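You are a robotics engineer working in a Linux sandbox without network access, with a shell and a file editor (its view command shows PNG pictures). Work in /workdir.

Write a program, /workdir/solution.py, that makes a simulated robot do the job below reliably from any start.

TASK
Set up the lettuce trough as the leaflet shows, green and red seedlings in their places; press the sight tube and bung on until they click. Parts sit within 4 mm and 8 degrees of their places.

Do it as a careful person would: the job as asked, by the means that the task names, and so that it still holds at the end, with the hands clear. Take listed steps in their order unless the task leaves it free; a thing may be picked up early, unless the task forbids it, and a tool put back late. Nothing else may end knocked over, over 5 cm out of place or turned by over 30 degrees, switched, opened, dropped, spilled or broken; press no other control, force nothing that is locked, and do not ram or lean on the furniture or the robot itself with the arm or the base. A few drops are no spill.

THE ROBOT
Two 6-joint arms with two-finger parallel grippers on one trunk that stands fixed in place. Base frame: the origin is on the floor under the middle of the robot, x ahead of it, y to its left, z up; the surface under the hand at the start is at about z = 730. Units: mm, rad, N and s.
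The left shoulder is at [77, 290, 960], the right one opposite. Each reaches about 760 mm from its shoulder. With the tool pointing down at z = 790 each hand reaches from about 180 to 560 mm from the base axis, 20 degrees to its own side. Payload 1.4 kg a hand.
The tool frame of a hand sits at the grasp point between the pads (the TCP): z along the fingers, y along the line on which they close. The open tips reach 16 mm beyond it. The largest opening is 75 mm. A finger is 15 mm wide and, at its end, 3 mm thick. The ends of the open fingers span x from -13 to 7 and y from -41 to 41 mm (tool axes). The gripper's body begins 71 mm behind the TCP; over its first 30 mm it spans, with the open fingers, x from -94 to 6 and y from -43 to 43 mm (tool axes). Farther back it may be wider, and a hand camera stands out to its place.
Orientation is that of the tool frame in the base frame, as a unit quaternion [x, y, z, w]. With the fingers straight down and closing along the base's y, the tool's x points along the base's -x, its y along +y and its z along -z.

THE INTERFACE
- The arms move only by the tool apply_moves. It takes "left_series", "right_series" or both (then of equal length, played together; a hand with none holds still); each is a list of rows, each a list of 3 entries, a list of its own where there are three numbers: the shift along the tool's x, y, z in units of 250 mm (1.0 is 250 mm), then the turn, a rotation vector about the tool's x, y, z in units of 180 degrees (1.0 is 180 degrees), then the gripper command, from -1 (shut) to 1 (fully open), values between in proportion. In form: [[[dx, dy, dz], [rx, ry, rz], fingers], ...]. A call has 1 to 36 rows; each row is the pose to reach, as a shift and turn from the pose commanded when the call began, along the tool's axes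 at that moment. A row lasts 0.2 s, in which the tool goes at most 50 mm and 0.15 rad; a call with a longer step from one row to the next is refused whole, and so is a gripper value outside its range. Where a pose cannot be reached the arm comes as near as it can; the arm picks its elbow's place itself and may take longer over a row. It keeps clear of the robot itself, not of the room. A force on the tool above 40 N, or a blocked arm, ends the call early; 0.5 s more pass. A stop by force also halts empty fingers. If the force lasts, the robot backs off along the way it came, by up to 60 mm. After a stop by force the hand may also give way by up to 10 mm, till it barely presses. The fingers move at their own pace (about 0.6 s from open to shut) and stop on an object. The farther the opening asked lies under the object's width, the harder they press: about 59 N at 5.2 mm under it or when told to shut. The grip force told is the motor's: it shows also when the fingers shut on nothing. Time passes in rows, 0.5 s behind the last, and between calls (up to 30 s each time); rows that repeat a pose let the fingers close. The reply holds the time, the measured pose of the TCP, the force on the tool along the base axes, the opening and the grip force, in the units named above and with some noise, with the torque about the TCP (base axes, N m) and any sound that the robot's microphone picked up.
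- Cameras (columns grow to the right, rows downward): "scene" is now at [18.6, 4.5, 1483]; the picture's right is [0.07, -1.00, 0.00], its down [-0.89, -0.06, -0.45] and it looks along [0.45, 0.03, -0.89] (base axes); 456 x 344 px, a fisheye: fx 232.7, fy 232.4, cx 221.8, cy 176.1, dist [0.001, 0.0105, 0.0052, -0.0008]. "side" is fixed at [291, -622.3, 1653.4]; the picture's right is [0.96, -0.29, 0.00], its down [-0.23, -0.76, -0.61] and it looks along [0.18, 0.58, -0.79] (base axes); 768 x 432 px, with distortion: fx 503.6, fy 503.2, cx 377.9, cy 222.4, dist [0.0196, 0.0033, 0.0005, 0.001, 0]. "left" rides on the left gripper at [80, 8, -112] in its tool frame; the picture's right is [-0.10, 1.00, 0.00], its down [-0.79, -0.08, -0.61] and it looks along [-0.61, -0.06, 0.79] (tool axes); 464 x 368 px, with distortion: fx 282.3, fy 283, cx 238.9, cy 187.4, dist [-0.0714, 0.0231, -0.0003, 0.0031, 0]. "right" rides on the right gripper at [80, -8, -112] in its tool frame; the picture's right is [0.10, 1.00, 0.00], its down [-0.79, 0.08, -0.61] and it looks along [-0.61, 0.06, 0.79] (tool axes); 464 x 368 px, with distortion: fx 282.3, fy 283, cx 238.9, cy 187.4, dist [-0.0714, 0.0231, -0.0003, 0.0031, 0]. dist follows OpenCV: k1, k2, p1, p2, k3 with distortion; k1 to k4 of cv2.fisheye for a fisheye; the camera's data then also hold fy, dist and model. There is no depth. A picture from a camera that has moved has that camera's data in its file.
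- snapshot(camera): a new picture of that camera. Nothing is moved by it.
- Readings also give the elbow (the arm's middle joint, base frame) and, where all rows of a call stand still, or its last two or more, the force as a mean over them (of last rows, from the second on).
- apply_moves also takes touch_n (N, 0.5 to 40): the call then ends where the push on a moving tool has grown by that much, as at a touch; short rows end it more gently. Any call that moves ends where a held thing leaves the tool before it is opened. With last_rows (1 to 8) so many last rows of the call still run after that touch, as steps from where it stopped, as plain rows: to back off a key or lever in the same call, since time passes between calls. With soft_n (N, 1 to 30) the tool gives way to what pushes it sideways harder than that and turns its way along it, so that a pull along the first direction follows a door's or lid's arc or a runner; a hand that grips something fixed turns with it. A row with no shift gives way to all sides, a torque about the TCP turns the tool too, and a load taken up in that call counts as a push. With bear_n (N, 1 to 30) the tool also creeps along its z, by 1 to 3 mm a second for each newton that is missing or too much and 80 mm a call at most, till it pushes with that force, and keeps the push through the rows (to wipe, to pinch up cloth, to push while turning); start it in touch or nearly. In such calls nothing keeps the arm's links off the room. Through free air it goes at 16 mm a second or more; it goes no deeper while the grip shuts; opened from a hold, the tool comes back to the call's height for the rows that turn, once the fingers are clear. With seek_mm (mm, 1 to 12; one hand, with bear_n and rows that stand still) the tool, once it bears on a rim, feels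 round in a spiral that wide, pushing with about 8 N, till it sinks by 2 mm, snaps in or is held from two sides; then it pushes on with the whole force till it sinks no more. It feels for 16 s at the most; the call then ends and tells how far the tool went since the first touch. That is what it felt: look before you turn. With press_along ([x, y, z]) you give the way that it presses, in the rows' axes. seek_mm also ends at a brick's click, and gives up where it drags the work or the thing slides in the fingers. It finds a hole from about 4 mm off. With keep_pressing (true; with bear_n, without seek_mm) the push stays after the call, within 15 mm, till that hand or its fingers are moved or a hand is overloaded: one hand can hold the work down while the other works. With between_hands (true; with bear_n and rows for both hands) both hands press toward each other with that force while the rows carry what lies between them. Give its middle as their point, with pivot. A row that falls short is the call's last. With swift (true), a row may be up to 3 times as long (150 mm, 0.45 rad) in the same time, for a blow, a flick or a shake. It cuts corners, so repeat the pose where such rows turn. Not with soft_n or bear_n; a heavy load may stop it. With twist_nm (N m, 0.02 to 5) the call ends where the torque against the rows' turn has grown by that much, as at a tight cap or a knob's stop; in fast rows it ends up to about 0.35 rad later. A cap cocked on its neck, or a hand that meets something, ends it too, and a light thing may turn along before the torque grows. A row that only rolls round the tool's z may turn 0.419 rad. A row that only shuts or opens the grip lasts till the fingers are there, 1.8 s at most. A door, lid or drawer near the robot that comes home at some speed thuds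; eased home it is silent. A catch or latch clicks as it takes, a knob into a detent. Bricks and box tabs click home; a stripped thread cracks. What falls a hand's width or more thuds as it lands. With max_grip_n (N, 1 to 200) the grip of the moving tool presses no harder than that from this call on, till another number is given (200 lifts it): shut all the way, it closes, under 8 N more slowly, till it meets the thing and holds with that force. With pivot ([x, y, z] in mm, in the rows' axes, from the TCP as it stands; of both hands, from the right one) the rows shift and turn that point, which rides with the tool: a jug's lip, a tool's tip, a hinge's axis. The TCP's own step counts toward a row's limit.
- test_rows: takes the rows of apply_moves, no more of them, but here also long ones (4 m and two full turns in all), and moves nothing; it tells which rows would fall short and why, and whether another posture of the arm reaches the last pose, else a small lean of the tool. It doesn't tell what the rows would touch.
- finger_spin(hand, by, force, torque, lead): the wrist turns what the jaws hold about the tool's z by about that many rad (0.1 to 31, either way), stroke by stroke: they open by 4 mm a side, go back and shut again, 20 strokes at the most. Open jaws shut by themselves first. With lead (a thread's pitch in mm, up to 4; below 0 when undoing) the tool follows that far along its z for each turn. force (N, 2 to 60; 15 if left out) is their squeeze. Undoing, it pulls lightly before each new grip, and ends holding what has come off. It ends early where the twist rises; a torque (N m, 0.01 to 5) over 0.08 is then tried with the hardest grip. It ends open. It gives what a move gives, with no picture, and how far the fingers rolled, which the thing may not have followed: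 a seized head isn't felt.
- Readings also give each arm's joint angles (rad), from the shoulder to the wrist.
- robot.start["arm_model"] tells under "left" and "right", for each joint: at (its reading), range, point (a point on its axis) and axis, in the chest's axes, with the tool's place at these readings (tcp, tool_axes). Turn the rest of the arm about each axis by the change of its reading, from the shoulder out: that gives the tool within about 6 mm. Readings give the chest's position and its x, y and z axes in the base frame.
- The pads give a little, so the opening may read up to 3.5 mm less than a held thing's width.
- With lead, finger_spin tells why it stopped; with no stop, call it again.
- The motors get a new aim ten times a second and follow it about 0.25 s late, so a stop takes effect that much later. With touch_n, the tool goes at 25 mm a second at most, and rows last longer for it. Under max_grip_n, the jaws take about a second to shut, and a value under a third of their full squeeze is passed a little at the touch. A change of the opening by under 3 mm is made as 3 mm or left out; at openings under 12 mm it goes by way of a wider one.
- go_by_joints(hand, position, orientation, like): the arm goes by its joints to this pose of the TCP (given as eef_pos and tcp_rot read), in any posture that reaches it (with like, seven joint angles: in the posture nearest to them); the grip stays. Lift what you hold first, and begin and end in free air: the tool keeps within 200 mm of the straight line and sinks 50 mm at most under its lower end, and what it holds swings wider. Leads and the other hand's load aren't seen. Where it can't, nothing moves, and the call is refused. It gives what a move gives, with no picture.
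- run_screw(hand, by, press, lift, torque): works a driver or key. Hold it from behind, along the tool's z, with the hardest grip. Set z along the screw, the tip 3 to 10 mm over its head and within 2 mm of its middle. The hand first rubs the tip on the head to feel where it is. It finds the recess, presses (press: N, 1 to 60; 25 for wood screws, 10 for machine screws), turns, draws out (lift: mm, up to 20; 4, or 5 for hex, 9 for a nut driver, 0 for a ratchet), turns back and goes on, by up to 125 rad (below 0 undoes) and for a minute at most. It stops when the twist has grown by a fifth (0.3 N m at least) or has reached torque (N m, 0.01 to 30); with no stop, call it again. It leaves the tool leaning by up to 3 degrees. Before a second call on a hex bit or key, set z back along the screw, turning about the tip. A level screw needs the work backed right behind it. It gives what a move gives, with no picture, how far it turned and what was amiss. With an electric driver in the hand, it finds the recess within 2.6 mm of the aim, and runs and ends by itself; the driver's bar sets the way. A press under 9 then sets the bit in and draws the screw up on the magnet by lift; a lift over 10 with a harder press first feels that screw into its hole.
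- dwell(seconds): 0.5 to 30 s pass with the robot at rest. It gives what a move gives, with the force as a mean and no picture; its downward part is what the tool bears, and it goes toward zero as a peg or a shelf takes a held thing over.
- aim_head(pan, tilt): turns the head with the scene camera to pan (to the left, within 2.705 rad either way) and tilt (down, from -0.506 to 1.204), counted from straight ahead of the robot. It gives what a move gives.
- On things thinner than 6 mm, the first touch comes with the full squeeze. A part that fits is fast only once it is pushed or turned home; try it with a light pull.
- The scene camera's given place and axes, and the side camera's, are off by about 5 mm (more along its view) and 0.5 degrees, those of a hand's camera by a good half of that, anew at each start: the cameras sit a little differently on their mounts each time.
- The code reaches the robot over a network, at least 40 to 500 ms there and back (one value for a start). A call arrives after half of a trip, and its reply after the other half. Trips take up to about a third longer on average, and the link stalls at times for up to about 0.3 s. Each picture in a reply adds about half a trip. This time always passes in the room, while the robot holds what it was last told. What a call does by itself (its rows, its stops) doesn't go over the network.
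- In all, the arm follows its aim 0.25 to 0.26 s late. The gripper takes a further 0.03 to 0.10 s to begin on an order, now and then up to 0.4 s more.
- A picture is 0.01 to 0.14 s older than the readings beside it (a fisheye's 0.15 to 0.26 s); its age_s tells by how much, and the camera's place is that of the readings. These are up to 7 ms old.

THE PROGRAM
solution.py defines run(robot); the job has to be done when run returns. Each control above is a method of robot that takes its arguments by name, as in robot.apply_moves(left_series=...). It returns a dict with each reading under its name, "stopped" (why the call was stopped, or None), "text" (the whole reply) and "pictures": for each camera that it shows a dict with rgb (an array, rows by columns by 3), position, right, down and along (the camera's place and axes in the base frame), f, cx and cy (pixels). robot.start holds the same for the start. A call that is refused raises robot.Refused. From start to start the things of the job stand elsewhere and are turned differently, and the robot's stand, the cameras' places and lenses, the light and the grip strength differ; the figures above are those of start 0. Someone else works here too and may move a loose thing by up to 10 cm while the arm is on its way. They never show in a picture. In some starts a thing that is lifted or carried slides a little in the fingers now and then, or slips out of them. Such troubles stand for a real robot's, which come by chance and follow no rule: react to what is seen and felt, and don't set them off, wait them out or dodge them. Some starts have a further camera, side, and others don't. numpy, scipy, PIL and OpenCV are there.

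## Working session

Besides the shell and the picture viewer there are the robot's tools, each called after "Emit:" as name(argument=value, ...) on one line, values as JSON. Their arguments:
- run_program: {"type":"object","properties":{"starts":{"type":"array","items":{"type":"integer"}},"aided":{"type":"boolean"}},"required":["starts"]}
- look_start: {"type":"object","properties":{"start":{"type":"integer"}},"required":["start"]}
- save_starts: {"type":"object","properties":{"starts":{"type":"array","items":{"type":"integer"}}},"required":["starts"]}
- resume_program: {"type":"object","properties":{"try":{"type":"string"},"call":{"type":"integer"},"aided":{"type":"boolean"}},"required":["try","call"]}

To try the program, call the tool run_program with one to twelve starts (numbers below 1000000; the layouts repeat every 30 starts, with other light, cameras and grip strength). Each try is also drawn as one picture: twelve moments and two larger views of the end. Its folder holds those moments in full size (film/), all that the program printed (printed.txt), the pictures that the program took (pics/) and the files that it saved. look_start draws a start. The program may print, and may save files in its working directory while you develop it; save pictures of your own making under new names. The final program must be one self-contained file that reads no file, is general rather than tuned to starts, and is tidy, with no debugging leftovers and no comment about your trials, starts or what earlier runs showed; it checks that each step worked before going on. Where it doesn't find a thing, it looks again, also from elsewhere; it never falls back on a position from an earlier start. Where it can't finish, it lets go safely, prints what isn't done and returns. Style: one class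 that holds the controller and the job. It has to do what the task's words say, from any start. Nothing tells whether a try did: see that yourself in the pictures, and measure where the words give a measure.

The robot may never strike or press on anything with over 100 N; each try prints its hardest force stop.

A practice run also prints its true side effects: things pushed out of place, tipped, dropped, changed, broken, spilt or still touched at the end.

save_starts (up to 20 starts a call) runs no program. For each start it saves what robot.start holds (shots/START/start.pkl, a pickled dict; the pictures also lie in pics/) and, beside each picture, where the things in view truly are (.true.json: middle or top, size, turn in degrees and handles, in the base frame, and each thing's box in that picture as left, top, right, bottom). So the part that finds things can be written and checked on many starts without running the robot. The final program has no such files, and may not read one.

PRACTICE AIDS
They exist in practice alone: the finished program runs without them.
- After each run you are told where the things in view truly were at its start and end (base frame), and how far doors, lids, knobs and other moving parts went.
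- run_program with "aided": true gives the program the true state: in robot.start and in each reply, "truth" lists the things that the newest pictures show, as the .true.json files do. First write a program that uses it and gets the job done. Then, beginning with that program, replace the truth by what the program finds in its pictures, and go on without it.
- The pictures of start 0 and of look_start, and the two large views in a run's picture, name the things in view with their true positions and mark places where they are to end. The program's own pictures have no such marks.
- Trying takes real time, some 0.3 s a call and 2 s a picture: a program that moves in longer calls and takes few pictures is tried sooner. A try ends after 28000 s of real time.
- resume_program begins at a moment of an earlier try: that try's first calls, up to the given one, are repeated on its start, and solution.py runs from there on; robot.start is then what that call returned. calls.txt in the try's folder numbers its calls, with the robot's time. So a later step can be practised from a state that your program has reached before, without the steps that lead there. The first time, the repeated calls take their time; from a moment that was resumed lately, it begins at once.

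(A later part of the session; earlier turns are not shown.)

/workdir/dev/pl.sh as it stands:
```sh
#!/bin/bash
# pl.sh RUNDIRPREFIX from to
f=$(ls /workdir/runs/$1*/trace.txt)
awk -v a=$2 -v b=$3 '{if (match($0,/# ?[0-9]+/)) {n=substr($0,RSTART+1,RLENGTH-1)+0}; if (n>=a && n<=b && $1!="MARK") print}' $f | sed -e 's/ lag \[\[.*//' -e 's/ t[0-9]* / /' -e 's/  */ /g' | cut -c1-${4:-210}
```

```bash
cd /workdir/dev; cat src/30_vision.py src/35_look.py
```

```text
    # ---- Seeing

    def take(self, camera):
        picture = self.robot.snapshot(camera=camera.name)["pictures"][camera.name]
        if camera.parent:
            arm = camera.parent
            arm.joints = backward(arm, given_pose(picture) @ inverse(camera.base), arm.joints)[0]
        else:
            camera.base = given_pose(picture)
        for arm in (self.left, self.right):
            self.let_drift(arm)
            for finger in arm.fingers:
                finger.base = pose([0, finger.sign * arm.width / 2, 0])
        image = picture["rgb"].astype(np.float32)
        return Record(camera=camera, picture=picture, image=image, logs=np.log(cv2.GaussianBlur(image, (0, 0), 0.6) + 8))

    def screens(self, view):
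        """All that can hide something: bodies with their inverse poses, and balls that cover the arms."""
        bodies, balls = self.known(), []
        for arm in (self.left, self.right):
            bodies += [*arm.fingers, arm.palm]
            if arm is not view.camera.parent:
                tool, joints = self.place(arm), forward(arm, arm.joints)[1]
                chain = np.vstack([joints[1:], carry(tool, [-44, 0, -90])])
                balls += [[*point, 62] for a, b in zip(chain, chain[1:]) for point in np.linspace(a, b, 6)]
                balls += [[*carry(tool, [x, 0, -120]), 26] for x in (10, 35, 60, 88)]
        return [(body, inverse(self.place(body))) for body in bodies], np.array(balls)

    def in_sight(self, view, points, screens, spared=(), support=None, dark=False):
        camera = self.place(view.camera)
        eye, (bodies, balls) = camera[:3, 3], screens
        seen = framed(view.picture, carry(inverse(camera), points))
        rays, offsets = unit(points - eye), balls[:, :3] - eye
        along = rays @ offsets.T
        seen &= ~(((offsets ** 2).sum(1) - along ** 2 < balls[:, 3] ** 2) & (along > 0)
                  & (along < np.linalg.norm(points - eye, axis=1)[:, None])).any(1)
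        for body, into in bodies:
            if body not in spared and seen.any():
                origin, targets = carry(into, eye), carry(into, points[seen])
                covered = np.zeros(len(targets), bool)
                for piece in body.form.solids:
                    if not piece.hollow:
                        grow = 1 + np.linalg.norm(piece.centre - origin) / view.picture["f"]
                        beyond = 500 if dark and body.form.dark else -1 - grow
                        covered |= crossed(piece, origin, targets, grow * (body is not support), beyond)
                seen[seen] = ~covered
        return seen

    def own_edges(self, view, form, place, gap):
        """The outline of a shape, without what its own pieces hide or back."""
        eye = carry(inverse(place), self.place(view.camera)[:3, 3])
        edges = outline(form, eye, gap / view.picture["f"])
        if edges is None or form.lines:
            return edges
        keep = np.ones(len(edges.points), bool)
        for index, piece in enumerate(form.solids):
            if not piece.hollow:
                others = edges.pieces != index
                backs = piece.cue is not None or not form.rims
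                keep[others] &= ~crossed(piece, eye, edges.points[others], -0.3, 100 if backs else -9)
        return subset(edges, keep)

    def visible_edges(self, view, bodies):
        screens, found = self.screens(view), []
        for body in bodies:
            place = self.place(body)
            edges = self.own_edges(view, body.form, place, 2.5 if view.camera is self.head else 4.5)
            if edges is not None:
                spared = [*body.parent.fingers, body.parent.palm] if body.kind == "finger" else [body]
                points = carry(place, edges.points)
                edges = subset(edges, self.in_sight(view, points, screens, spared, body.parent, body.form.dark))
            if edges is not None and len(edges.points) >= 4:
                found.append((body, edges))
        return found

    def draw(self, view, place, edges):
        """Where edge points fall in the picture, and the outward normals there."""
        into = inverse(self.place(view.camera)) @ place
        pixels = project(view.picture, carry(into, edges.points))
        along = unit(project(view.picture, carry(into, edges.points + 0.1 * edges.tangents)) - pixels)
        return pixels, along[:, ::-1] * [1, -1]

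    def linearise(self, view, found):
        """For each body: its edges' pixels and normals, how they move with it, and how it moves with the unknowns."""
        camera, camera_motions = self.frame(view.camera)
        into, parts = inverse(camera), []
        for body, edges in found:
            place, motions = self.frame(body)
            points = carry(place, edges.points)
            centre, local = points.mean(0), carry(into, points)
            pixels = project(view.picture, local)
            along = unit(project(view.picture, local + 0.1 * edges.tangents @ (into @ place)[:3, :3].T) - pixels)
            shifts = np.stack([project(view.picture, local + 0.01 * axis) - pixels for axis in camera[:3, :3]], -1) * 100
            slopes = np.concatenate([shifts, np.cross((points - centre)[:, None], shifts)], -1)
            parts.append(Record(body=body, edges=edges, pixels=pixels, normals=along[:, ::-1] * [1, -1], slopes=slopes,
                                motions=twists(pose(-centre)) @ (motions - camera_motions)))
        return parts

    def rough_guesses(self, view, found):
        """Searches the three ways in which the picture is least certain; gives the best few states."""
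        parts = self.linearise(view, found)
        values, vectors = np.linalg.eigh(self.spread)
        root = vectors * np.sqrt(np.maximum(values, 0))
        columns = [np.concatenate(column) for column in zip(*[
            (part.pixels, part.normals, part.edges.cues, part.edges.weights, part.slopes @ (part.motions @ root))
            for part in parts])]
        pixels, normals, cues, weights, flow = (column[::1 + len(column) // 250] for column in columns)
        _, sizes, ways = np.linalg.svd(flow.reshape(-1, len(root)) / np.sqrt(len(pixels)), full_matrices=False)
        if sizes[0] < 1.5:
            return [self.state.copy()]
        stride = max(1.5, np.cbrt(np.prod(6 * sizes[:3]) / 12000))
        grid = lattice(*[np.arange(-int(3 * size / stride), int(3 * size / stride) + 1) * stride / size for size in sizes[:3]])
        flow = flow @ ways[:3].T
        scores = np.concatenate([
            contrast(view, pixels + np.einsum("nij,hj->hni", flow, block), normals, cues, max(2, stride)) @ weights
            for block in np.array_split(grid, 1 + len(grid) // 2000)]) / weights.sum() - 0.008 * (grid ** 2).sum(1)
        guesses = []
        while len(guesses) < 3 and scores.max() > -1:
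            best = grid[scores.argmax()]
            scores[np.linalg.norm((grid - best) * sizes[:3], axis=1) < 2.5 * stride] = -1
            guesses.append(self.state + root @ (best @ ways[:3]))
        return guesses

    def refine(self, view, bodies, prior):
        """Iterated Kalman update from the present state; gives the new spread and each body's part in it."""
        spread, parts = self.spread, []
        for number, limit in enumerate((7, 5, 3, 2, 2)):
            if number in (0, 2):
                found = self.visible_edges(view, bodies)
            parts = self.linearise(view, found)
            if not parts:
                break
            motions = np.vstack([part.motions for part in parts])
            reach_out = self.spread @ motions.T
            doubt = motions @ reach_out
            moved = (motions @ (self.state - prior)).reshape(-1, 6)
            for k, part in enumerate(parts):
                part.rows = np.einsum("ni,nij->nj", part.normals, part.slopes)
                sigma = np.sqrt(abs(((part.rows @ doubt[6 * k:6 * k + 6, 6 * k:6 * k + 6]) * part.rows).sum(1)))
                part.reach = np.clip(1.5 + 3 * sigma, 2, limit)
                part.misses, strength = find_edges(view, part.pixels, part.normals, part.edges.cues, part.reach)
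                part.trust = np.clip(strength / 0.1, 0, 1) * (strength > 0.03)
                part.wanted = part.misses + part.rows @ moved[k]
            for sharpness in (1.0, 0.5, 0.35, 0.3):
                knowledge, pull = np.zeros_like(doubt), np.zeros(len(doubt))
                for k, part in enumerate(parts):
                    weights = part.trust * part.edges.weights / (1 + (part.misses / part.reach / sharpness) ** 2) ** 2
                    weights = weights / (0.25 * part.reach) ** 2
                    # The true outline may be shifted a little, and blur makes it look wider or narrower.
                    rows = np.c_[part.rows, np.ones(len(weights))]
                    square, slack = rows.T @ (rows * weights[:, None]), part.body.form.slack
                    easing = np.linalg.inv(np.eye(7) + square * np.square([slack] * 3 + [0.002] * 3 + [0.3]))
                    knowledge[6 * k:6 * k + 6, 6 * k:6 * k + 6] = (easing @ square)[:6, :6]
                    pull[6 * k:6 * k + 6] = (easing @ rows.T @ (weights * part.wanted))[:6]
                gain = reach_out @ np.linalg.inv(np.eye(len(doubt)) + knowledge @ doubt)
                self.state = prior + gain @ pull
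                for part in parts:
                    part.misses = part.wanted - part.rows @ (part.motions @ (self.state - prior))
            spread = self.spread - gain @ knowledge @ reach_out.T
        for part in parts:
            part.matched = (part.trust > 0) & (abs(part.misses) < 1.3)
            part.match = np.average(part.matched, weights=part.edges.weights)
        return (spread + spread.T) / 2, parts

    def align(self, view, bodies):
        """Corrects the filter by the outlines of these bodies, and gives each one's part in that."""
        found, prior, best = self.visible_edges(view, bodies), self.state.copy(), None
        if not found:
            return []
        for guess in self.rough_guesses(view, found):
            self.state = guess
            spread, parts = self.refine(view, bodies, prior)
            match = np.concatenate([part.matched for part in parts] + [[0]]).mean()
            if best is None or match > best[0] + 0.03:
                best = match, self.state, spread, parts
            if match > 0.7:
                break
        _, self.state, self.spread, parts = best
        return parts

    def tones(self, view, points):
        """The colours at these points, relative to the mat's."""
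        pixels = project(view.picture, carry(inverse(self.place(view.camera)), points))
        return tone(sample(view.logs, pixels)) - view.camera.mat_tone

    def learn_light(self, view):
        if self.mat.lost or self.trough.lost:
            return
        points = carry(self.place(self.mat), lattice(np.linspace(-155, 155, 14), np.linspace(-415, 415, 34), [0]))
        points = points[(abs(carry(inverse(self.place(self.trough)), points)[:, :2]) > [85, 155]).any(1)]
        points = points[self.in_sight(view, points, self.screens(view))]
        if len(points) >= (4 if view.camera.mat_tone is None else 25):
            view.camera.mat_tone = np.zeros(3)
            view.camera.mat_tone = np.median(self.tones(view, points), axis=0)

    def colour_match(self, view, form, edges, place, shifts=np.zeros((1, 3))):
        """For each shift and edge point, how well the colour inside that point fits; nan where it has none."""
        fits = np.full((len(shifts), len(edges.points)), np.nan)
        for index, piece in enumerate(form.solids):
            mine = edges.pieces == index
            if piece.colour is not None and mine.any() and view.camera.mat_tone is not None:
                inner = carry(place, edges.points[mine] + 0.5 * (piece.centre - edges.points[mine]))
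                fits[:, mine] = likeness(self.tones(view, inner + shifts[:, None]), piece.colour)
        return fits

    def sweep(self, view, kind, starts, half, stride):
        """Slides a shape's outline over the square about each start; gives (score, place), the best first."""
        form, screens, results = self.shapes[kind], self.screens(view), []
        steps = np.arange(-half, half + 0.1, stride)
        shifts, into = lattice(steps, steps, [0]), inverse(self.place(view.camera))
        for place in starts:
            edges = self.own_edges(view, form, place, 2.0 if not form.rims else 8.0)
            seen = np.zeros(1) if edges is None else self.in_sight(view, carry(place, edges.points), screens)
            if seen.mean() < 0.35 or form.solids and not seen[edges.pieces == 0].any() and not form.rims:
                continue
            edges = subset(edges, seen)
            pixels = project(view.picture, carry(into, carry(place, edges.points) + shifts[:, None]))
            scores = contrast(view, pixels, self.draw(view, place, edges)[1], edges.cues) @ edges.weights
            scores *= seen.mean() ** 0.25 / edges.weights.sum()
            fits = self.colour_match(view, form, edges, place, shifts)
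            if not np.isnan(fits).all():
                scores *= np.sqrt(np.nanmean(fits, axis=1))
            results.append((scores.max(), pose(shifts[scores.argmax()]) @ place))
        return sorted(results, key=lambda result: -result[0])

    def family(self, thing):
        """The thing and all that rides on it."""
        riders = [other for other in self.things if other.parent is thing and not other.lost]
        return [thing] + [member for rider in riders for member in self.family(rider)]

    def evidence(self, parts, thing):
        """How many edge points of a thing and its riders were looked for, and the share that was found."""
        parts = [part for part in parts if part.body in self.family(thing)]
        count = sum(len(part.matched) for part in parts)
        return count, sum(part.match * len(part.matched) for part in parts) / max(count, 1)

    def refit(self, view, thing, needed):
        """Looks for a thing near where it should be; keeps the result only if that share of its outline fits."""
        saved = self.state.copy(), self.spread.copy()
        if thing.parent.side:
            self.loosen(thing, [3, 0.5, 3, 0.02, 0.15, 0.03], inverse(thing.base))
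        elif thing.parent is self.table:
            self.loosen(thing, [6, 6, 0, 0, 0, 0.03 if thing.form.rims else 0])
        else:
            self.loosen(thing, [3, 3, 3, 0.02, 0.02, 0.02])
        parts = self.align(view, self.family(thing))
        count, match = self.evidence(parts, thing)
        if count < 8 or match < needed:
            self.state, self.spread = saved
            return False
        view.parts = [part for part in view.parts if part.body not in self.family(thing)] + parts
        return True

    def look(self, camera):
        """Takes a picture and corrects all estimates; a thing that it shows to be gone is marked as lost."""
        view, arm = self.take(camera), camera.parent
        bodies = self.known()
        if arm and arm.width > 70:
            bodies += arm.fingers
        saved = self.state.copy(), self.spread.copy()
        view.parts = self.align(view, bodies)
        self.learn_light(view)
        doubtful = [part for part in view.parts if part.body.kind not in ("mat", "finger") and self.doubts(view, part.body)]
        if doubtful:
            self.state, self.spread = saved
            aside = [member for part in doubtful for member in self.family(part.body)]
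            view.parts = [part for part in view.parts if part.body in aside]
            view.parts += self.align(view, [body for body in bodies if body not in aside])
        for part in doubtful:
            thing = part.body
            count, match = self.evidence(view.parts, thing)
            if not thing.seated and self.doubts(view, thing) and not self.refit(view, thing, max(match + 0.15, 0.6)):
                fits = np.nan_to_num(self.colour_match(view, thing.form, part.edges, self.place(thing))[0])
                if np.mean(part.matched | (fits > 0.4)) < 0.4 and match < 0.35 and count >= (60 if thing.form.rims else 20):
                    thing.lost, thing.sought = True, False
        for part in view.parts:
            if part.body.kind == "seedling" and part.match > 0.7:
                self.read_leaves(view, part.body)
        return view

    def doubts(self, view, thing):
        count, match = self.evidence(view.parts, thing)
        return count >= 10 and match < 0.55

    def shown(self, view, thing):
        """Whether the picture shows the thing where it is thought to be."""
        count, match = self.evidence(view.parts, thing)
        return count >= 8 and match >= 0.55

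    def leaf_colours(self, view, seedling):
        """How well each colour fits where a seedling's leaves should be; nothing if they are out of sight."""
        points = carry(self.place(seedling), lattice((-5, 0, 5), (-5, 0, 5), (56, 61, 66)))
        points = points[self.in_sight(view, points, self.screens(view), [seedling])]
        if len(points) < 12 or view.camera.mat_tone is None:
            return {}
        return {colour: likeness(self.tones(view, points), leaf).mean() for colour, leaf in LEAVES.items()}

    def read_leaves(self, view, seedling):
        for colour, fit in self.leaf_colours(view, seedling).items():
            seedling.votes[colour] += fit

    def is_free(self, kind, place):
        """Whether a part could stand here, given where the others are."""
        for thing in self.things:
            if not thing.lost and thing is not self.mat:
                x, y, z = carry(inverse(self.place(thing)), place[:3, 3])
                if thing.form.rims:
                    gap = np.hypot(max(abs(x) - 80, 0), max(abs(y) - 150, 0))
                else:
                    gap = np.hypot(x, y) - PARTS[thing.kind].radius
                if abs(z) < 30 and gap < PARTS[kind].radius - 4:
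                    return False
        return True

    def spot(self, view):
        """Searches a picture for everything that is lost."""
        for thing in (self.mat, self.trough, self.lid):
            if thing.lost and view.camera is self.head:
                z = self.place(self.table)[2, 3]
                starts = [pose(point, rot([0, 0, angle])) for point in lattice((330, 450, 570, 690), (-120, 0, 120), [z])
                          for angle in np.radians(np.arange(-30, 31, 3))]
                for score, place in self.sweep(view, thing.kind, starts, 60, 5)[:3]:
                    if thing.lost and score > 0.45:
                        self.adopt(view, thing, place)
        if self.mat.lost or self.trough.lost:
            return
        self.learn_light(view)
        cells = lattice(range(320, 780, 40), range(-560, 580, 40), [self.place(self.table)[2, 3]])
        cells = cells[framed(view.picture, carry(inverse(self.place(view.camera)), cells + [0, 0, 20]), -10)]
        for kind in ("seedling", "cup", "bung", "float", "tube"):
            missing = [thing for thing in self.all_of(kind) if thing.lost]
            for score, place in self.sweep(view, kind, map(pose, cells), 21, 2) if missing else []:
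                if missing and score > 0.5 and self.is_free(kind, place):
                    missing.sort(key=lambda thing: apart(self.place(thing), place)[0])
                    if self.adopt(view, missing[0], place):
                        missing.pop(0)

    def adopt(self, view, thing, place):
        """Takes a lost thing to stand at this place if its outline bears that out."""
        before = thing.parent, self.place(thing)
        self.assume(thing, self.table, raised(place, self.place(self.table)[2, 3] - place[2, 3]), [0] * 6)
        thing.lost, thing.votes = False, dict.fromkeys(LEAVES, 0.0)
        if not self.refit(view, thing, 0.7):
            self.assume(thing, *before, [0] * 6)
            thing.lost = True
        elif thing.kind == "seedling":
            self.read_leaves(view, thing)
        return not thing.lost
```

```bash
cd /workdir/dev; cat src/40_move.py
```

```text
    # ---- Moving

    def note(self, reply):
        self.reading = reply
        self.snapped |= any(line.startswith("heard") and ("snap" in line or "click" in line)
                            for line in reply["text"].splitlines())
        for arm in (self.left, self.right):
            axes = Rotation.from_quat(reply[arm.side + "_tcp_rot"]).as_matrix()
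            rough = np.array(reply[arm.side + "_joint angles"])[JOINTS]
            arm.joints = backward(arm, pose(reply[arm.side + "_eef_pos"], axes), rough)[0]
            arm.width, arm.squeeze = reply[arm.side + "_gripper_width"], reply[arm.side + "_grasp_force"]

    def send(self, arm, commands, **options):
        """Runs through commanded tool poses, one a row where the steps allow. False if the call was stopped."""
        poses = []
        for start, end in zip([arm.command] + commands, commands):
            distance, angle = apart(start, end)
            count = 1 + int(max(distance / 48, angle / 0.145))
            poses += [between(start, end, (k + 1) / count) for k in range(count)]
        while poses:
            steps = [inverse(arm.command) @ place for place in poses[:36]]
            rows = [[(step[:3, 3] / 250).tolist(), (rotvec(step[:3, :3]) / np.pi).tolist(),
                     2 * arm.opening / WIDEST - 1] for step in steps]
            self.note(self.robot.apply_moves(**{arm.side + "_series": rows}, **options))
            if self.reading["stopped"]:
                arm.command = forward(arm, arm.joints)[0]
                return False
            arm.command, poses = poses[len(steps) - 1], poses[36:]
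        return True

    def joints_for(self, arm, place, near):
        """The readings at which the hand truly is at this place, or None where it doesn't reach."""
        goal = inverse(self.foot(arm)) @ place @ inverse(nudge(self.state[arm.tool_errors]))
        true, miss = backward(arm, goal, near)
        joints = true - (self.joint_terms(arm, near, np.zeros(6)) * self.state[arm.joint_errors]).sum(0)
        joints = true - (self.joint_terms(arm, joints, np.zeros(6)) * self.state[arm.joint_errors]).sum(0)
        inside = (joints > arm.lowest + 0.05).all() and (joints < arm.highest - 0.05).all()
        return joints if miss < 0.5 and inside and joints[2] > STRAIGHTEST_ELBOW else None

    def within_reach(self, arm, place, near):
        """This place, drawn toward the shoulder as far as it takes to reach it, and the joints for it."""
        inward = pose(4 * unit((arm.points[1] - place[:3, 3]) * [1, 1, 0]))
        for _ in range(40):
            joints = self.joints_for(arm, place, near)
            if joints is not None:
                return place, joints
            place = inward @ place
        raise RuntimeError(f"the {arm.side} hand can't reach {place[:3, 3].round()}")

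    def follow(self, arm, path, push=None, **options):
        """Moves through joint readings. The commands lead by what friction takes, and ease off at the end.

        A push (N) is a force that the hand keeps up on the way; without one, the lags are learnt from the result.
        """
        anchor, lead, stroke, idle, commands = arm.joints, np.zeros(6), np.zeros(6), np.zeros(6), []
        middle, half = arm.lag.mean(0), (arm.lag[1] - arm.lag[0]) / 2
        force = np.array([0, 0, PARTS[arm.held.kind].weight if arm.held else 0]) + (0 if push is None else push)
        for joints in path:
            step = np.where(abs(joints - anchor) > 0.002, joints - anchor, 0)
            stroke = np.where((step != 0) & (step * lead <= 0), 0, stroke) + abs(step)
            anchor, lead, idle = anchor + step, np.where(step != 0, np.sign(step), lead), np.where(step != 0, 0, idle + 1)
            tool, points, axes = forward(arm, joints)
            rest = joints + middle + np.cross(axes, carry(tool, FINGERTIP) - points) @ force / STIFFNESS
            commands.append(rest + lead * half)
        arm.way = np.where(lead == 0, arm.way, lead)
        if not self.send(arm, [forward(arm, joints)[0] for joints in commands + commands[-1:] * 2 + [rest]], **options):
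            return False
        if push is None:
            clean, slots = (stroke > 0.9 * RUN_UP) & (idle < 2), ((lead > 0).astype(int), np.arange(6))
            arm.strokes[slots] += clean
            arm.lag[slots] += clean * np.clip(path[-1] - arm.joints, -0.015, 0.015) / np.minimum(arm.strokes[slots] + 3, 12)
        return True

    def settle(self, arm, goal):
        """Comes down on a place exactly: each joint that has to move ends on a stroke too long to stick in."""
        height = np.clip(self.place(arm)[2, 3] - goal[2, 3], 14, 70)
        above = self.within_reach(arm, raised(goal, height), arm.joints)[1]
        end = self.within_reach(arm, goal, arm.joints)[1]
        sinks, backlash = abs(end - above) > 0.004, self.state[arm.joint_errors[3]]
        way = np.sign(np.where(sinks, end - above, end - arm.joints))
        right = ~sinks & (abs(end - arm.way * backlash - arm.joints) < 0.0012)
        end = np.where(right, arm.joints, end - way * backlash)
        start = np.where(right, end, end - way * np.maximum(abs(end - above), RUN_UP))
        path = [(arm.joints + start) / 2, start, start] + list(np.linspace(start, end, 3 + int(height / 14))[1:])
        return self.follow(arm, path)

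    def slide(self, arm, goal, pace=12.0, push=None):
        """Moves the hand straight to a place, by pace (mm) a row."""
        start, path = self.place(arm), [arm.joints]
        count = 1 + int(apart(start, goal)[0] / pace)
        for k in range(count):
            path.append(self.within_reach(arm, between(start, goal, (k + 1) / count), path[-1])[1])
        way = np.where(abs(path[-1] - arm.joints) > 0.004, np.sign(path[-1] - arm.joints), arm.way)
        return self.follow(arm, [joints - way * self.state[arm.joint_errors[3]] for joints in path[1:]], push)

    def obstacles(self, arm, spared=None):
        return [(inverse(self.place(thing)), piece) for thing in self.things
                if not thing.lost and thing is not spared and thing.parent is not arm
                for piece in thing.form.solids if not piece.hollow]

    def clearance(self, obstacles, balls, place):
        """The least gap between balls that ride with the hand and the table or the obstacles."""
        points = carry(place, balls[:, :3])
        gap = (points[:, 2] - balls[:, 3]).min() - self.place(self.table)[2, 3]
        for into, piece in obstacles:
            local = carry(into, points)
            near = np.linalg.norm(local - piece.centre, axis=1) - balls[:, 3] < piece.radius + 25
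            if near.any():
                gaps = (local[near] @ piece.planes[:, :3].T + piece.planes[:, 3]).max(1) - balls[near, 3]
                gap = min(gap, gaps.min())
        return gap

    def route(self, arm, goal, margin):
        """Joints for a way up, across at the lowest height that is clear of everything, and down to goal."""
        start, obstacles, balls = self.place(arm), self.obstacles(arm), hand_cloud(max(arm.opening, arm.width))
        balls[:, 3] = np.maximum(balls[:, 3], 0)
        if arm.held:
            foot = lattice(np.linspace(-82, 82, 15), np.linspace(-152, 152, 27), [0]) if arm.held is self.lid \
                else lathe((PARTS[arm.held.kind].radius, 0), (6, 0), corners=12)
            balls = np.vstack([balls, np.c_[carry(inverse(start) @ self.place(arm.held), foot), np.zeros(len(foot))]])
        distance, angle = apart(start, goal)
        shares = (1 - np.cos(np.linspace(0, np.pi, 3 + int(max(distance / 26, angle / 0.08))))) / 2
        for level in min(start[2, 3], goal[2, 3]) + np.arange(0, 200, 10):
            ends = [raised(place, max(level - place[2, 3], 0)) for place in (start, goal)]
            if all(self.clearance(obstacles, balls, between(*ends, share)) > margin for share in shares):
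                break
        places = [between(start, ends[0], share) for share in np.linspace(0, 1, 2 + int(apart(start, ends[0])[0] / 22))[1:]]
        places += [between(*ends, share) for share in shares]
        places += [between(ends[1], goal, share) for share in np.linspace(0, 1, 2 + int(apart(ends[1], goal)[0] / 18))]
        path = [arm.joints]
        for place in places:
            path.append(self.within_reach(arm, place, path[-1])[1])
        return path[1:]

    def travel(self, arm, goal):
        """Goes to a place; after a stop, by a higher way. It ends early where the part in the hand is gone."""
        for margin in (15, 25, 45, 45):
            if self.follow(arm, self.route(arm, goal, margin)) or arm.held and not self.grips(arm, PARTS[arm.held.kind]):
                return
        raise RuntimeError(f"the way of the {arm.side} hand is blocked")

    def set_fingers(self, arm, opening, grip=200):
        arm.opening = opening
        return self.send(arm, [arm.command] * 2, max_grip_n=grip)

    def bearing(self, arm, point):
        return np.arctan2(*(point[:2] - arm.points[0, :2])[::-1])

    def viewpoint(self, arm, point, distance, slope, yaw=None):
        """The place of the hand from which its camera sees a point just below the fingertips."""
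        axes = hand_axes(self.bearing(arm, point) if yaw is None else yaw, 1.1 - slope)
        return pose(point - axes @ (arm.camera.base[:3, 3] + distance * np.array([-0.45, 0, 0.89])), axes)

    def rest_place(self, arm):
        return pose([260, arm.sign * 450, self.place(self.table)[2, 3] + 240], hand_axes(0, 0))

    def park(self, arm):
        if apart(self.place(arm), self.rest_place(arm))[0] > 60:
            self.travel(arm, self.rest_place(arm))

    def wake(self):
        """Takes both hands out of the head's view; going by joints also makes their commanded poses known."""
        for arm in (self.left, self.right):
            arm.command = self.rest_place(arm)
            self.note(self.robot.go_by_joints(hand=arm.side, position=arm.command[:3, 3].tolist(),
                                              orientation=Rotation.from_matrix(arm.command[:3, :3]).as_quat().tolist()))
        self.note(self.robot.aim_head(pan=0, tilt=0.95))
```

```bash
cd /workdir/dev; cat src/50_job.py
```

```text
    # ---- Finding, taking and placing

    def search(self, kind):
        """Looks for the trough, this kind of part and all that is newly lost: with the head, then with the hands."""
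        wanted = [thing for thing in self.things if thing.lost and (thing.kind in (kind, "trough") or not thing.sought)]
        if not wanted:
            return
        for arm in (self.left, self.right):
            self.park(arm)
        self.spot(self.look(self.head))
        for ahead, aside in ((30, 300), (130, 270), (-40, 400), (0, 120)):
            for arm in (self.left, self.right):
                if any(thing.lost for thing in wanted) and not self.trough.lost and not arm.held:
                    arm.opening = WIDEST
                    point = self.place(self.trough)[:3, 3] + [ahead, arm.sign * aside, 0]
                    self.travel(arm, self.viewpoint(arm, point, 340, 0.85))
                    self.spot(self.look(arm.camera))
                    if aside < 200:
                        self.park(arm)
        for thing in wanted:
            thing.sought = True

    def holds(self, arm, kind, place, tilt):
        """Places of the hand that hold a part standing at this place, the most natural first."""
        point = carry(place, [0, 0, PARTS[kind].bite])
        yaws = [heading(place)] if kind == "lid" else self.bearing(arm, point) + TURNS
        return [pose(point - hand_axes(yaw, tilt) @ FINGERTIP, hand_axes(yaw, tilt)) for yaw in yaws]

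    def roomiest(self, arm, places, opening, obstacles, lift):
        """Of the places that the hand reaches, also lifted, the one with most room and a bent elbow: (merit, place)."""
        best, balls = (-100, None), hand_cloud(opening)
        for rank, place in enumerate(places):
            merit = min(self.clearance(obstacles, balls, place), 14) - 0.6 * rank
            if merit > best[0]:
                joints = [self.joints_for(arm, raised(place, up), MID_POSTURE) for up in (0, lift)]
                if joints[0] is not None and joints[1] is not None:
                    merit -= 12 * max(EASY_ELBOW - joints[0][2], 0)
                    best = max(best, (merit, place), key=lambda pair: pair[0])
        return best

    def plan_hold(self, arm, thing, seat):
        """The place of the hand, in the part's frame, that suits both where it stands and its seat."""
        part, obstacles, best = PARTS[thing.kind], self.obstacles(arm, thing), (-12, None)
        for tilt in np.radians(np.arange(20, 61, 3)):
            cost = 6 * tilt + 40 * max(tilt - 0.8, 0)
            merit, hold = self.roomiest(arm, self.holds(arm, thing.kind, self.place(thing), tilt),
                                        min(part.width + 24, WIDEST), obstacles, part.hover)
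            if merit - cost > best[0]:
                merit = min(merit, self.roomiest(arm, self.holds(arm, thing.kind, seat, tilt),
                                                 part.width + 10, obstacles, 50)[0])
                if merit - cost > best[0]:
                    best = merit - cost, inverse(self.place(thing)) @ hold
        return best[1]

    def offset(self, arm, goal):
        """How far the hand is from goal: ahead, sideways and up."""
        return rot([0, 0, -heading(goal)]) @ (self.place(arm)[:3, 3] - goal[:3, 3])

    def close_in(self, arm, thing, hold, cameras):
        """Brings the open fingers round a part, looking on the way. False if it isn't where it was thought to be."""
        part, planned = PARTS[thing.kind], self.place(thing)
        narrow = arm.opening - part.width < 16
        self.travel(arm, raised(planned @ hold, part.hover))
        for ease in np.arange(0, 2, 0.2):
            views = [self.look(camera) for camera in cameras]
            if not any(self.shown(view, thing) for view in views) or apart(planned, self.place(thing))[0] > 15:
                thing.lost, thing.sought = thing.lost or apart(planned, self.place(thing))[0] < 15, False
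                self.spot(views[-1])
                return False
            goal = self.place(thing) @ hold
            ahead, aside, up = self.offset(arm, goal)
            if max(abs(ahead) - 3, abs(aside) - 3.5, abs(up) - part.play) < ease:
                return True
            if not narrow:
                self.settle(arm, goal)
            elif up < 12 or up > 35 and abs(aside) < 1.2 + ease / 2:
                self.slide(arm, goal)
            else:
                self.settle(arm, raised(goal, part.hover))
        return False

    def grips(self, arm, part):
        return arm.squeeze > 1 and max(part.width - 6, 2) < arm.width < part.width + 4

    def grip(self, arm, part):
        """Closes the fingers on a part; on a soft one from just outside, by the shortest stroke that they make."""
        if part.grip:
            self.set_fingers(arm, 0, part.grip)
        else:
            self.set_fingers(arm, part.width + 0.8)
            for _ in range(2):
                if not self.grips(arm, part):
                    self.set_fingers(arm, arm.width - 2.5)
        return self.grips(arm, part)

    def fetch(self, arm, thing, hold, cameras, colour):
        """Takes a part and lifts it a little. False if it isn't in the hand after that."""
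        part = PARTS[thing.kind]
        opening = arm.opening = min(part.width + 24, WIDEST)
        if not self.close_in(arm, thing, hold, cameras) or colour not in (None, self.colour_of(thing)):
            return False
        if not self.grip(arm, part):
            self.set_fingers(arm, opening)
            return False
        hand, place = self.place(arm), self.place(thing)
        aside = (inverse(hand) @ place @ [0, 0, part.bite, 1])[1]
        place = pose(-aside * hand[:3, 1]) @ place
        self.assume(thing, arm, place, [1.2, 0.5, 1.2, 0.012, 0.03, 0.012], inverse(place) @ hand)
        arm.held, arm.hold = thing, hold
        self.slide(arm, raised(hand, 30), 8, np.zeros(3) if thing is self.lid else None)
        return self.still_held(arm, cameras)

    def still_held(self, arm, cameras):
        thing = arm.held
        for camera in cameras:
            self.look(camera)
        if self.grips(arm, PARTS[thing.kind]) and not thing.lost:
            return True
        self.assume(thing, self.table, self.place(thing), [0] * 6)
        thing.lost, thing.sought, arm.held = True, False, None
        return False

    def hand_for(self, arm, seat, yaw=None):
        """The place of the hand that puts what it holds on seat; a round part is turned so that the hand has that yaw.

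        A part that has come to lean in the fingers is righted as far as the arm's reach allows.
        """
        hold = inverse(self.place(arm.held)) @ self.place(arm)
        turned = seat @ pose(axes=rot([0, 0, 0 if yaw is None else yaw - heading(seat @ hold)]))
        places = [turned @ pose(axes=between(np.eye(4), arm.hold @ inverse(hold), share)[:3, :3]) @ hold
                  for share in (0, 0.25, 0.5, 0.75, 1)]
        return next((place for place in places if self.joints_for(arm, place, MID_POSTURE) is not None), places[0])

    def choose_yaw(self, arm, place):
        yaws = self.bearing(arm, place[:3, 3]) + TURNS
        places = [self.hand_for(arm, place, yaw) for yaw in yaws]
        best = self.roomiest(arm, places, arm.width + 10, self.obstacles(arm), 40)[1]
        return heading(places[0] if best is None else best)

    def seat_place(self, seat, height=0.0):
        return self.place(seat.parent) @ pose(seat.spot + [0, 0, height])

    def misfit(self, thing, seat):
        """How far a part's foot is beside and above its seat, and how much it leans."""
        there = inverse(self.seat_place(seat)) @ self.place(thing)
        return np.hypot(*there[:2, 3]), there[2, 3], lean(there)

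    def rub_in(self, arm, seat, yaw):
        """Spirals the held part in on its seat under a light push, so that it drops in where it fits."""
        height, path = self.misfit(arm.held, seat)[1] - 1, [arm.joints]
        for share in np.linspace(0, 1, 33):
            reach, angle = 5.5 * min(0.5 + 8 * share, 1.1 * (1 - share)), 8 * np.pi * share
            place = self.seat_place(seat, height) @ pose([reach * np.cos(angle), reach * np.sin(angle), 0])
            path.append(self.within_reach(arm, self.hand_for(arm, place, yaw), path[-1])[1])
        self.follow(arm, path[1:], np.array([0, 0, -2.0]))

    def lower(self, arm, seat, yaw, cameras):
        """Lines the held part up and lowers it into its opening. False if it doesn't get in, or fell."""
        part, last, tries = PARTS[seat.kind], None, 0
        for _ in range(14):
            if not self.still_held(arm, cameras) or self.trough.lost:
                return False
            beside, above, _ = self.misfit(arm.held, seat)
            # A part that is let go above its seat is held so that the fingertips stay clear of the opening.
            bite = carry(inverse(self.place(arm.held)) @ self.place(arm), FINGERTIP)[2]
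            release = part.release and part.release + part.bite - bite
            if beside < 5 and -5 < above - release < part.drop:
                return True
            inside = beside < 5 and above < part.entry - 3.5
            if last == "down" and not part.release and above < part.entry + 4:
                last = "rub"
                self.rub_in(arm, seat, yaw)
            elif inside and (last, seat.kind) != ("rub", "lid") or last in (None, "over") and \
                    beside < part.tolerance + 0.3 * tries and above < part.entry + 16:
                last, tries = "down", 0
                self.slide(arm, self.hand_for(arm, self.seat_place(seat, release), yaw), 7, np.zeros(3))
            else:
                last, tries = "over", tries + 1
                self.settle(arm, self.hand_for(arm, self.seat_place(seat, part.entry + 7), yaw))
        return False

    def press_home(self, arm):
        """Pushes the held part straight down, harder and harder, till it clicks."""
        joints, force, self.snapped = arm.joints, 0, False
        tool, points, axes = forward(arm, joints)
        give = np.cross(axes, carry(tool, FINGERTIP) - points) @ [0, 0, -1] / STIFFNESS
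        for forces in PRESSES:
            force = forces[-1] * self.send(arm, [forward(arm, joints + give * force)[0] for force in forces])
            if self.snapped or not force:
                break
        if force:
            self.send(arm, [forward(arm, joints + give * force)[0] for force in np.linspace(force, 0, 6)[1:]])
        return self.snapped

    def let_go(self, arm, parent, place, sigmas):
        """Opens the fingers and lifts the hand clear; the part is then expected at this place, riding on parent."""
        thing, part, arm.held = arm.held, PARTS[arm.held.kind], None
        self.set_fingers(arm, min(arm.width + 14, WIDEST), part.grip or 200)
        self.assume(thing, parent, place, sigmas)
        self.slide(arm, raised(self.place(arm), part.height - part.bite + 18))
        arm.opening = min(part.width + 30, WIDEST)

    def put_back(self, arm, place, cameras):
        """Stands the held part on the table where it came from."""
        yaw = None if arm.held is self.lid else self.choose_yaw(arm, place)
        self.travel(arm, self.hand_for(arm, raised(place, 25), yaw))
        if self.still_held(arm, cameras):
            self.slide(arm, self.hand_for(arm, raised(place, -3), yaw), 7, np.zeros(3))
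            self.let_go(arm, self.table, place, [3, 3, 0, 0, 0, 0.02])

    # ---- The job

    def colour_of(self, thing):
        return max(thing.votes, key=thing.votes.get)

    def choose_part(self, seat):
        """A loose part for this seat, with an arm and a hold for it; the parts nearest to the robot come first."""
        loose = [thing for thing in self.all_of(seat.kind) if not thing.lost and not thing.seated]
        loose.sort(key=lambda thing: (seat.colour not in (None, self.colour_of(thing)),
                                      self.misfit(thing, seat)[0] > 30, np.hypot(*self.place(thing)[:2, 3])))
        for thing in loose:
            for arm in [self.left, self.right] if self.place(thing)[1, 3] > -100 else [self.right, self.left]:
                hold = self.plan_hold(arm, thing, self.seat_place(seat, PARTS[seat.kind].release))
                if hold is not None:
                    return thing, arm, hold
        return None, None, None

    def sits_well(self, thing, seat, cameras):
        """Looks whether a part that was let go is in its seat. Of a planted seedling only the leaves show."""
        if seat.colour:
            thing.form = self.shapes["planted"]
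        views = [self.look(camera) for camera in cameras]
        if seat.colour:
            return self.leaf_colours(views[0], thing).get(seat.colour, 1) > 0.15
        beside, above, tilt = self.misfit(thing, seat)
        return not thing.lost and max(beside, abs(above)) < 5 and tilt < 0.13

    def install(self, seat):
        """One attempt at a step of the leaflet."""
        thing, arm, hold = self.choose_part(seat)
        if thing is None:
            return
        part, other, cameras = PARTS[seat.kind], self.left if arm is self.right else self.right, [arm.camera]
        if thing is self.lid:
            other.opening, cameras = WIDEST, [other.camera, arm.camera]
            corner = carry(self.place(self.trough), [20, other.sign * 110, 70])
            self.travel(other, self.viewpoint(other, corner, 280, 0.6, -0.7 * other.sign))
        else:
            self.park(other)
        origin = self.place(thing)
        if not self.fetch(arm, thing, hold, cameras, seat.colour):
            return
        for _ in range(3):
            if self.trough.lost:
                self.search("trough")
            yaw = None if thing is self.lid else self.choose_yaw(arm, self.seat_place(seat, part.release))
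            self.travel(arm, self.hand_for(arm, self.seat_place(seat, max(part.entry + 12, 30)), yaw))
            if self.lower(arm, seat, yaw, cameras) and (seat.kind not in ("bung", "tube") or self.press_home(arm)):
                sigmas = [0.7, 0.7, 1, 0.004, 0.004, 0.004] if thing is self.lid else [1, 1, 1, 0.02, 0.02, 0]
                self.let_go(arm, seat.parent, self.seat_place(seat), sigmas)
                if self.sits_well(thing, seat, cameras):
                    seat.thing, thing.seated = thing, True
                elif seat.colour:
                    thing.form, thing.lost, thing.sought = self.shapes["seedling"], True, False
            if not arm.held:
                return
        self.put_back(arm, origin, cameras)

    def run(self):
        self.wake()
        for seat in self.seats:
            for _ in range(5):
                if seat.thing is None:
                    self.search(seat.kind)
                    self.install(seat)
            if seat.thing is None:
                print("not done:", seat.kind)
                if seat.kind in ("float", "lid", "cup"):
                    break
        for arm in (self.left, self.right):
            self.park(arm)
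```

```bash
cd /workdir/dev; ./pl.sh 040_start9 235 285 230
```

```text
#235 settle right off [ 0.5 1.6 -0.1] ang 0.3
#236 look right jump [-0.1 -0.7 -0.4] 0.1 | seedling true [ 54.3 -385. 38. ] tilt 0 err [ 3. -1.3 0.5] lean 0.0
#237 fingers (32.8,) w 33.3 f 0.0
#238 fingers (30.799999999999997,) w 30.6 f 2.1
#239 slide right off [-1.6 0.5 -1.9] F [0.0, 0.9, -0.9] w 30.6
#240 look right jump [-0. -0.3 -0.5] 0.1 seed33:1.00 | seedling true [ 52.3 -385. 66. ] tilt 1 err [ 3.6 -0.3 0.2] lean 0.8
#241 travel right [436.5 -11.2 884.1] off [-0.5 0.2 0.1] w 30.6
#242 look right jump [-0.4 -0.1 0.1] 0.2 trou44:0.68 seed14:1.00 | seedling true [-46.8 -47.2 133. ] tilt 0 err [1.4 0.1 0.1] lean 0.3
#242 misfit seedling [-0.6 0.1 54.2] lean 0.3 
#243 slide right off [1.3 0.4 0.1] F [2.0, 0.8, -0.9] w 30.6
#244 look right jump [-0.3 -0.9 -0.1] 0.3 trou55:0.60 cup7:0.71 | seedling true [-44.8 -47.2 94. ] tilt 0 err [1. 0.2 0.2] lean 0.1
#244 misfit seedling [ 1.1 -0. 15.3] lean 0.2 
#245 fingers (44.6, 200) w 44.5 f 0.0
#246 slide right off [ 0.3 -0.8 -1. ] F [0.7, -0.2, 0.5] w 44.5
#247 look right jump [-0.8 0.2 -0. ] 0.2 trou38:0.71 | seedling true [-44.8 -47.2 79. ] tilt 0 err [-0. 0.2 -0.1] lean 0.1
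#247 leaves {'red': 0.04, 'green': 0.54}
#247 ==== END 13 OK
#247 ==== STEP 14 bung None [ -30. -118. 2.5]
#247 PLAN bung [635.2 306.7 739.8] yaw 1 tilt 29 room 17 real 592
#248 travel right [ 260. -450. 979.8] off [-0.6 0.9 -1.2] w 61.5
#249 travel left [633.2 306.6 801.8] off [-6.3 -2.5 -3.8] w 59.8
#250 look left jump [ 1.1 -0.2 0.9] 0.2 
#251 settle left off [-2.9 -3.5 -4.5] ang 0.7
#252 look left jump [1. 0. 0.1] 0.0 
#253 settle left off [-1.6 -2.1 -1.8] ang 0.5
#254 look left jump [ 0.9 -0.2 -0. ] 0.1 
#255 fingers (0, 200) w 0.0 f 44.8
#256 fingers (60,) w 59.5 f 0.1
#256 ==== END 14 FAILED
#256 ==== STEP 14 bung None [ -30. -118. 2.5]
#256 PLAN bung [635.3 306.6 739.8] yaw 1 tilt 29 room 17 real 609
#257 travel left [633.3 306.6 801.8] off [-6.1 -2.6 -9.9] w 59.5
#258 look left jump [-0.2 0.1 -0.3] 0.1 
#258 ==== END 14 FAILED
#258 ==== STEP 14 bung None [ -30. -118. 2.5]
#258 PLAN bung [653.7 301.4 739.8] yaw 0 tilt 29 room 17 real 612
#259 travel left [651.7 301.4 801.8] off [-3.9 -2.7 -4.4] w 59.5
#260 look left jump [ 0.3 -0.8 0.2] 0.2 
#261 settle left off [-1.4 -3.7 -0.4] ang 0.5
#262 look left jump [ 1.1 -0.3 0.5] 0.2 
#263 settle left off [-0.7 -2.9 0.1] ang 0.3
#264 look left jump [0.6 0.1 0.4] 0.0 
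#265 fingers (0, 200) w 0.0 f 44.1
#266 fingers (60,) w 59.8 f 0.1
#266 ==== END 14 FAILED
#266 ==== STEP 14 bung None [ -30. -118. 2.5]
#266 PLAN bung [654.5 301.6 739.8] yaw 0 tilt 29 room 17 real 626
#267 travel left [652.5 301.6 801.8] off [-2.2 -1.7 -2.7] w 59.8
#268 look left jump [ 0.3 0.2 -0.4] 0.2 
#268 ==== END 14 FAILED
#268 ==== STEP 14 bung None [ -30. -118. 2.5]
#268 PLAN bung [673.5 288.5 739.8] yaw -1 tilt 35 room 16 real 630
#269 travel left [669.8 288.6 801.5] off [-3.5 -1.2 -9.9] w 59.8
#270 look left jump [ 1.3 -0.7 0.4] 0.3 
#271 settle left off [-4.1 -3.6 -5.7] ang 0.7
#272 look left jump [0.8 0.6 0.3] 0.1 
#273 settle left off [-2.2 -3. -3.8] ang 0.6
#274 look left jump [ 0.9 -0.7 0.1] 0.1 
#275 settle left off [-1.2 -2. -0.7] ang 0.3
#276 look left jump [ 0.6 -0.3 0.2] 0.1 
#277 fingers (0, 200) w 0.0 f 41.6
#278 fingers (60,) w 59.8 f 0.0
#278 ==== END 14 FAILED
not done: bung
#278 ==== STEP 15 tube None [ 30. -118. 11.]
#278 PLAN tube [ 640.4 -273.5 739.8] yaw 3 tilt 32 room 27 real 644
#279 travel left [260. 450. 979.8] off [-2.1 -0.7 -0.3] w 59.8
#280 travel right [ 637.6 -273.6 817.7] off [ 3. -1.5 2.8] w 48.6
#281 look right jump [-0.3 -1.1 0.5] 0.3 | tube true [ 154.6 -311.7 23. ] tilt 0 err [ 2.4 0.6 -0.5] lean 0.0
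#282 settle right off [ 0.3 -0.5 2. ] ang 0.3
#283 look right jump [ 0.3 0.4 -0.1] 0.0 | tube true [ 154.6 -311.7 23. ] tilt 0 err [ 2.4 0.6 -0.5] lean 0.0
#284 fingers (0, 45) w 23.1 f 40.0
#285 slide right off [-0.8 -0.7 -3.4] F [0.3, -0.2, 0.0] w 23.1
```

```bash
cd /workdir/dev; ./pl.sh 040_start12 1 45 260
```

```text
#4 look scene jump [ 28.7 0. 1493.4] 155.1 
#4 adopt mat [580. 40. 730.] True
#4 adopt trough [490. 40. 731.8] True
#4 adopt lid [670. 45. 731.7] True
#4 adopt seedling [ 479. -197. 732.] True
#4 adopt seedling [ 475. -347. 732.] True
#4 adopt seedling [ 471. -269. 732.] True
#4 adopt seedling [ 557. -347. 732.] True
#4 adopt seedling [ 557. -195. 732.] True
#4 adopt seedling [ 557. -271. 732.] True
#4 adopt cup [473. 283. 732.] True
#4 adopt cup [463. 427. 732.] True
#4 adopt cup [553. 283. 732.] True
#4 adopt cup [471. 353. 732.] True
#4 adopt cup [551. 357. 732.] True
#4 adopt cup [551. 435. 732.] True
#4 adopt bung [647. 313. 732.] True
#4 adopt float [ 649. -189. 732.] True
#4 adopt tube [ 649. -265. 732.] False
#5 travel left [406.4 323.1 897.2] off [-1.3 1.6 -2.8] w 74.9
#6 look left jump [ 6.2 0.4 -11.5] 2.6 trou56:0.79 fing48:1.00 fing63:0.97 
#7 travel right [ 405.3 -260.6 901.9] off [ 1.5 -0.4 -2. ] w 74.9
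#8 look right jump [15.8 -9.1 -1.6] 3.7 fing59:1.00 fing55:1.00 
#8 adopt tube [ 659. -267. 735.2] False
#9 travel left [505.9 301.6 901.1] off [-1.9 1.4 -2.6] w 74.9
#10 look left jump [ 0.5 0.2 -1.1] 0.1 trou45:0.69 fing65:1.00 fing65:0.97 
#11 travel right [ 505.7 -234.8 901.7] off [-1.3 -1.4 -1.3] w 74.9
#12 look right jump [1.1 0. 1.4] 0.5 fing64:0.98 fing68:1.00 
#12 adopt tube [ 651. -267. 735.6] True
#12 ==== STEP 0 float None [ 30. -118. 4.]
#12 PLAN float [ 653.5 -191.1 735.7] yaw 10 tilt 38 room 67 real 52
#13 travel left [260. 450. 975.7] off [-1.6 -1.4 1.9] w 74.9
#14 travel right [ 649. -191.9 858.2] off [-1.1 -1.7 0.1] w 29.6
#15 look right jump [ 1.3 -1.1 0.4] 0.3 | float true [ 158. -234. 44.] tilt 0 err [ 0.2 -0.6 0. ] lean 0.0
#16 settle right off [-2.1 -1.6 0.3] ang 0.4
#17 look right jump [2.3 0.4 1. ] 0.2 | float true [ 158. -234. 44.] tilt 0 err [-0.1 -0.6 0. ] lean 0.0
#18 fingers (0, 40) w 5.1 f 52.4
#19 slide right off [-1.4 -0.3 -5.8] F [-0.2, -0.9, 0.2] w 5.1
#20 look right jump [0.5 0.3 0. ] 0.1 floa57:0.89 | float true [ 157. -236. 68.] tilt 1 err [-1.1 -0.4 1. ] lean 1.6
#21 travel right [520.6 -77.4 848.5] off [-1.4 -0.7 -2.2] w 5.1
#22 look right jump [ 0.2 -2.3 -0.9] 0.4 floa45:1.00 | float true [ 30. -122. 73.] tilt 1 err [-0.7 -0.5 1.2] lean 0.4
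#22 misfit float [-0.9 -4.7 26.2] lean 0.4 
#23 settle right off [-1.8 -0.8 -1.2] ang 0.5
#24 look right jump [ 0.6 0.9 -0.1] 0.3 floa42:0.98 | float true [ 30. -118. 64.] tilt 1 err [-0.7 -0.5 0.6] lean 0.2
#24 misfit float [-0.7 -0.6 16.6] lean 0.2 
#25 slide right off [-1.1 0.5 0.8] F [-1.4, -0.6, 0.2] w 5.1
#26 look right jump [0.9 0.9 0.4] 0.1 floa32:0.97 | float true [ 30. -117. 48.] tilt 1 err [-0.4 -0.1 1. ] lean 0.1
#26 misfit float [-0.3 1. 1. ] lean 0.1 
#27 fingers (19.1, 40) w 18.7 f 0.1
#28 slide right off [-0.5 0.6 -1.4] F [-1.2, -0.2, -0.7] w 18.7
#29 look right jump [ 0.8 -0.5 0.3] 0.1 | float true [ 31. -117. 48.] tilt 0 err [-1. 0.2 0.5] lean 0.1
#29 misfit float [0.1 1.3 0.5] lean 0.1 
#29 ==== END 0 OK
#29 ==== STEP 1 lid None [ 0. 0. 61.5]
#29 PLAN lid [667.9 43.7 738. ] yaw 0 tilt 47 room 12 real 84
#30 travel right [ 428.2 -129.9 906.4] off [1.5 1. 2.5] w 74.9
#31 travel left [661.1 43.6 829.6] off [-1.4 1.5 -0.8] w 74.9
#32 look right jump [-0.2 0.9 0. ] 0.1 trou108:0.71 cup4:0.25 cup5:0.60 fing54:0.83 fing68:0.93 | lid true [174. 1. 16.] tilt 0 err [ 0.7 -1.1 0.5] lean 0.0
#33 look left jump [0.6 2.6 0.1] 0.9 fing65:0.92 fing65:0.97 | lid true [174. 1. 16.] tilt 0 err [ 0.7 -1.1 0.5] lean 0.0
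#34 settle left off [0.2 1.5 0.3] ang 0.2
#35 look right jump [0.7 0.3 0.1] 0.2 trou108:0.71 cup4:0.25 cup5:0.60 fing54:0.83 fing68:0.93 | lid true [174. 1. 16.] tilt 0 err [ 0.7 -1. 0.5] lean 0.0
#36 look left jump [ 0.6 -0.9 0.1] 0.1 fing65:0.97 fing65:0.98 | lid true [174. 1. 16.] tilt 0 err [ 0.8 -1. 0.5] lean 0.0
#37 slide left off [-1.6 0.8 -0.9] F [2.3, -0.4, 0.4] w 74.9
#38 look right jump [0.8 0.3 0. ] 0.2 trou107:0.69 cup4:0.25 cup5:0.60 fing54:0.83 fing69:0.93 | lid true [174. 1. 16.] tilt 0 err [ 0.8 -1. 0.5] lean 0.0
#39 look left jump [ 1.2 -0.1 0.1] 0.1 | lid true [174. 1. 16.] tilt 0 err [ 0.8 -1. 0.5] lean 0.0
#40 fingers (0, 200) w 69.8 f 52.3
#41 slide left off [-0. -0.3 -1.4] F [-2.5, 1.1, -2.4] w 69.8
#42 look right jump [ 0.9 0.4 -0.1] 0.2 trou105:0.63 lid47:0.99 cup4:0.75 cup5:0.60 fing54:0.93 fing69:0.96 | lid true [173. 2. 44.] tilt 0 err [ 1.1 -0.5 0.3] lean 0.1
#43 look left jump [ 0.9 0.1 -0.8] 0.1 trou33:0.73 | lid true [173. 2. 44.] tilt 0 err [ 2. -0.6 -0.3] lean 0.2
#44 travel left [485. 42.1 867. ] off [2.1 0.1 1.1] w 69.8
#45 look right jump [0.8 0.5 0.1] 0.2 trou82:0.61 floa15:0.07 lid151:0.98 fing37:0.81 fing69:0.93 | lid true [ 1. -1. 118.] tilt 1 err [0.9 0.5 0.3] lean 0.5
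```

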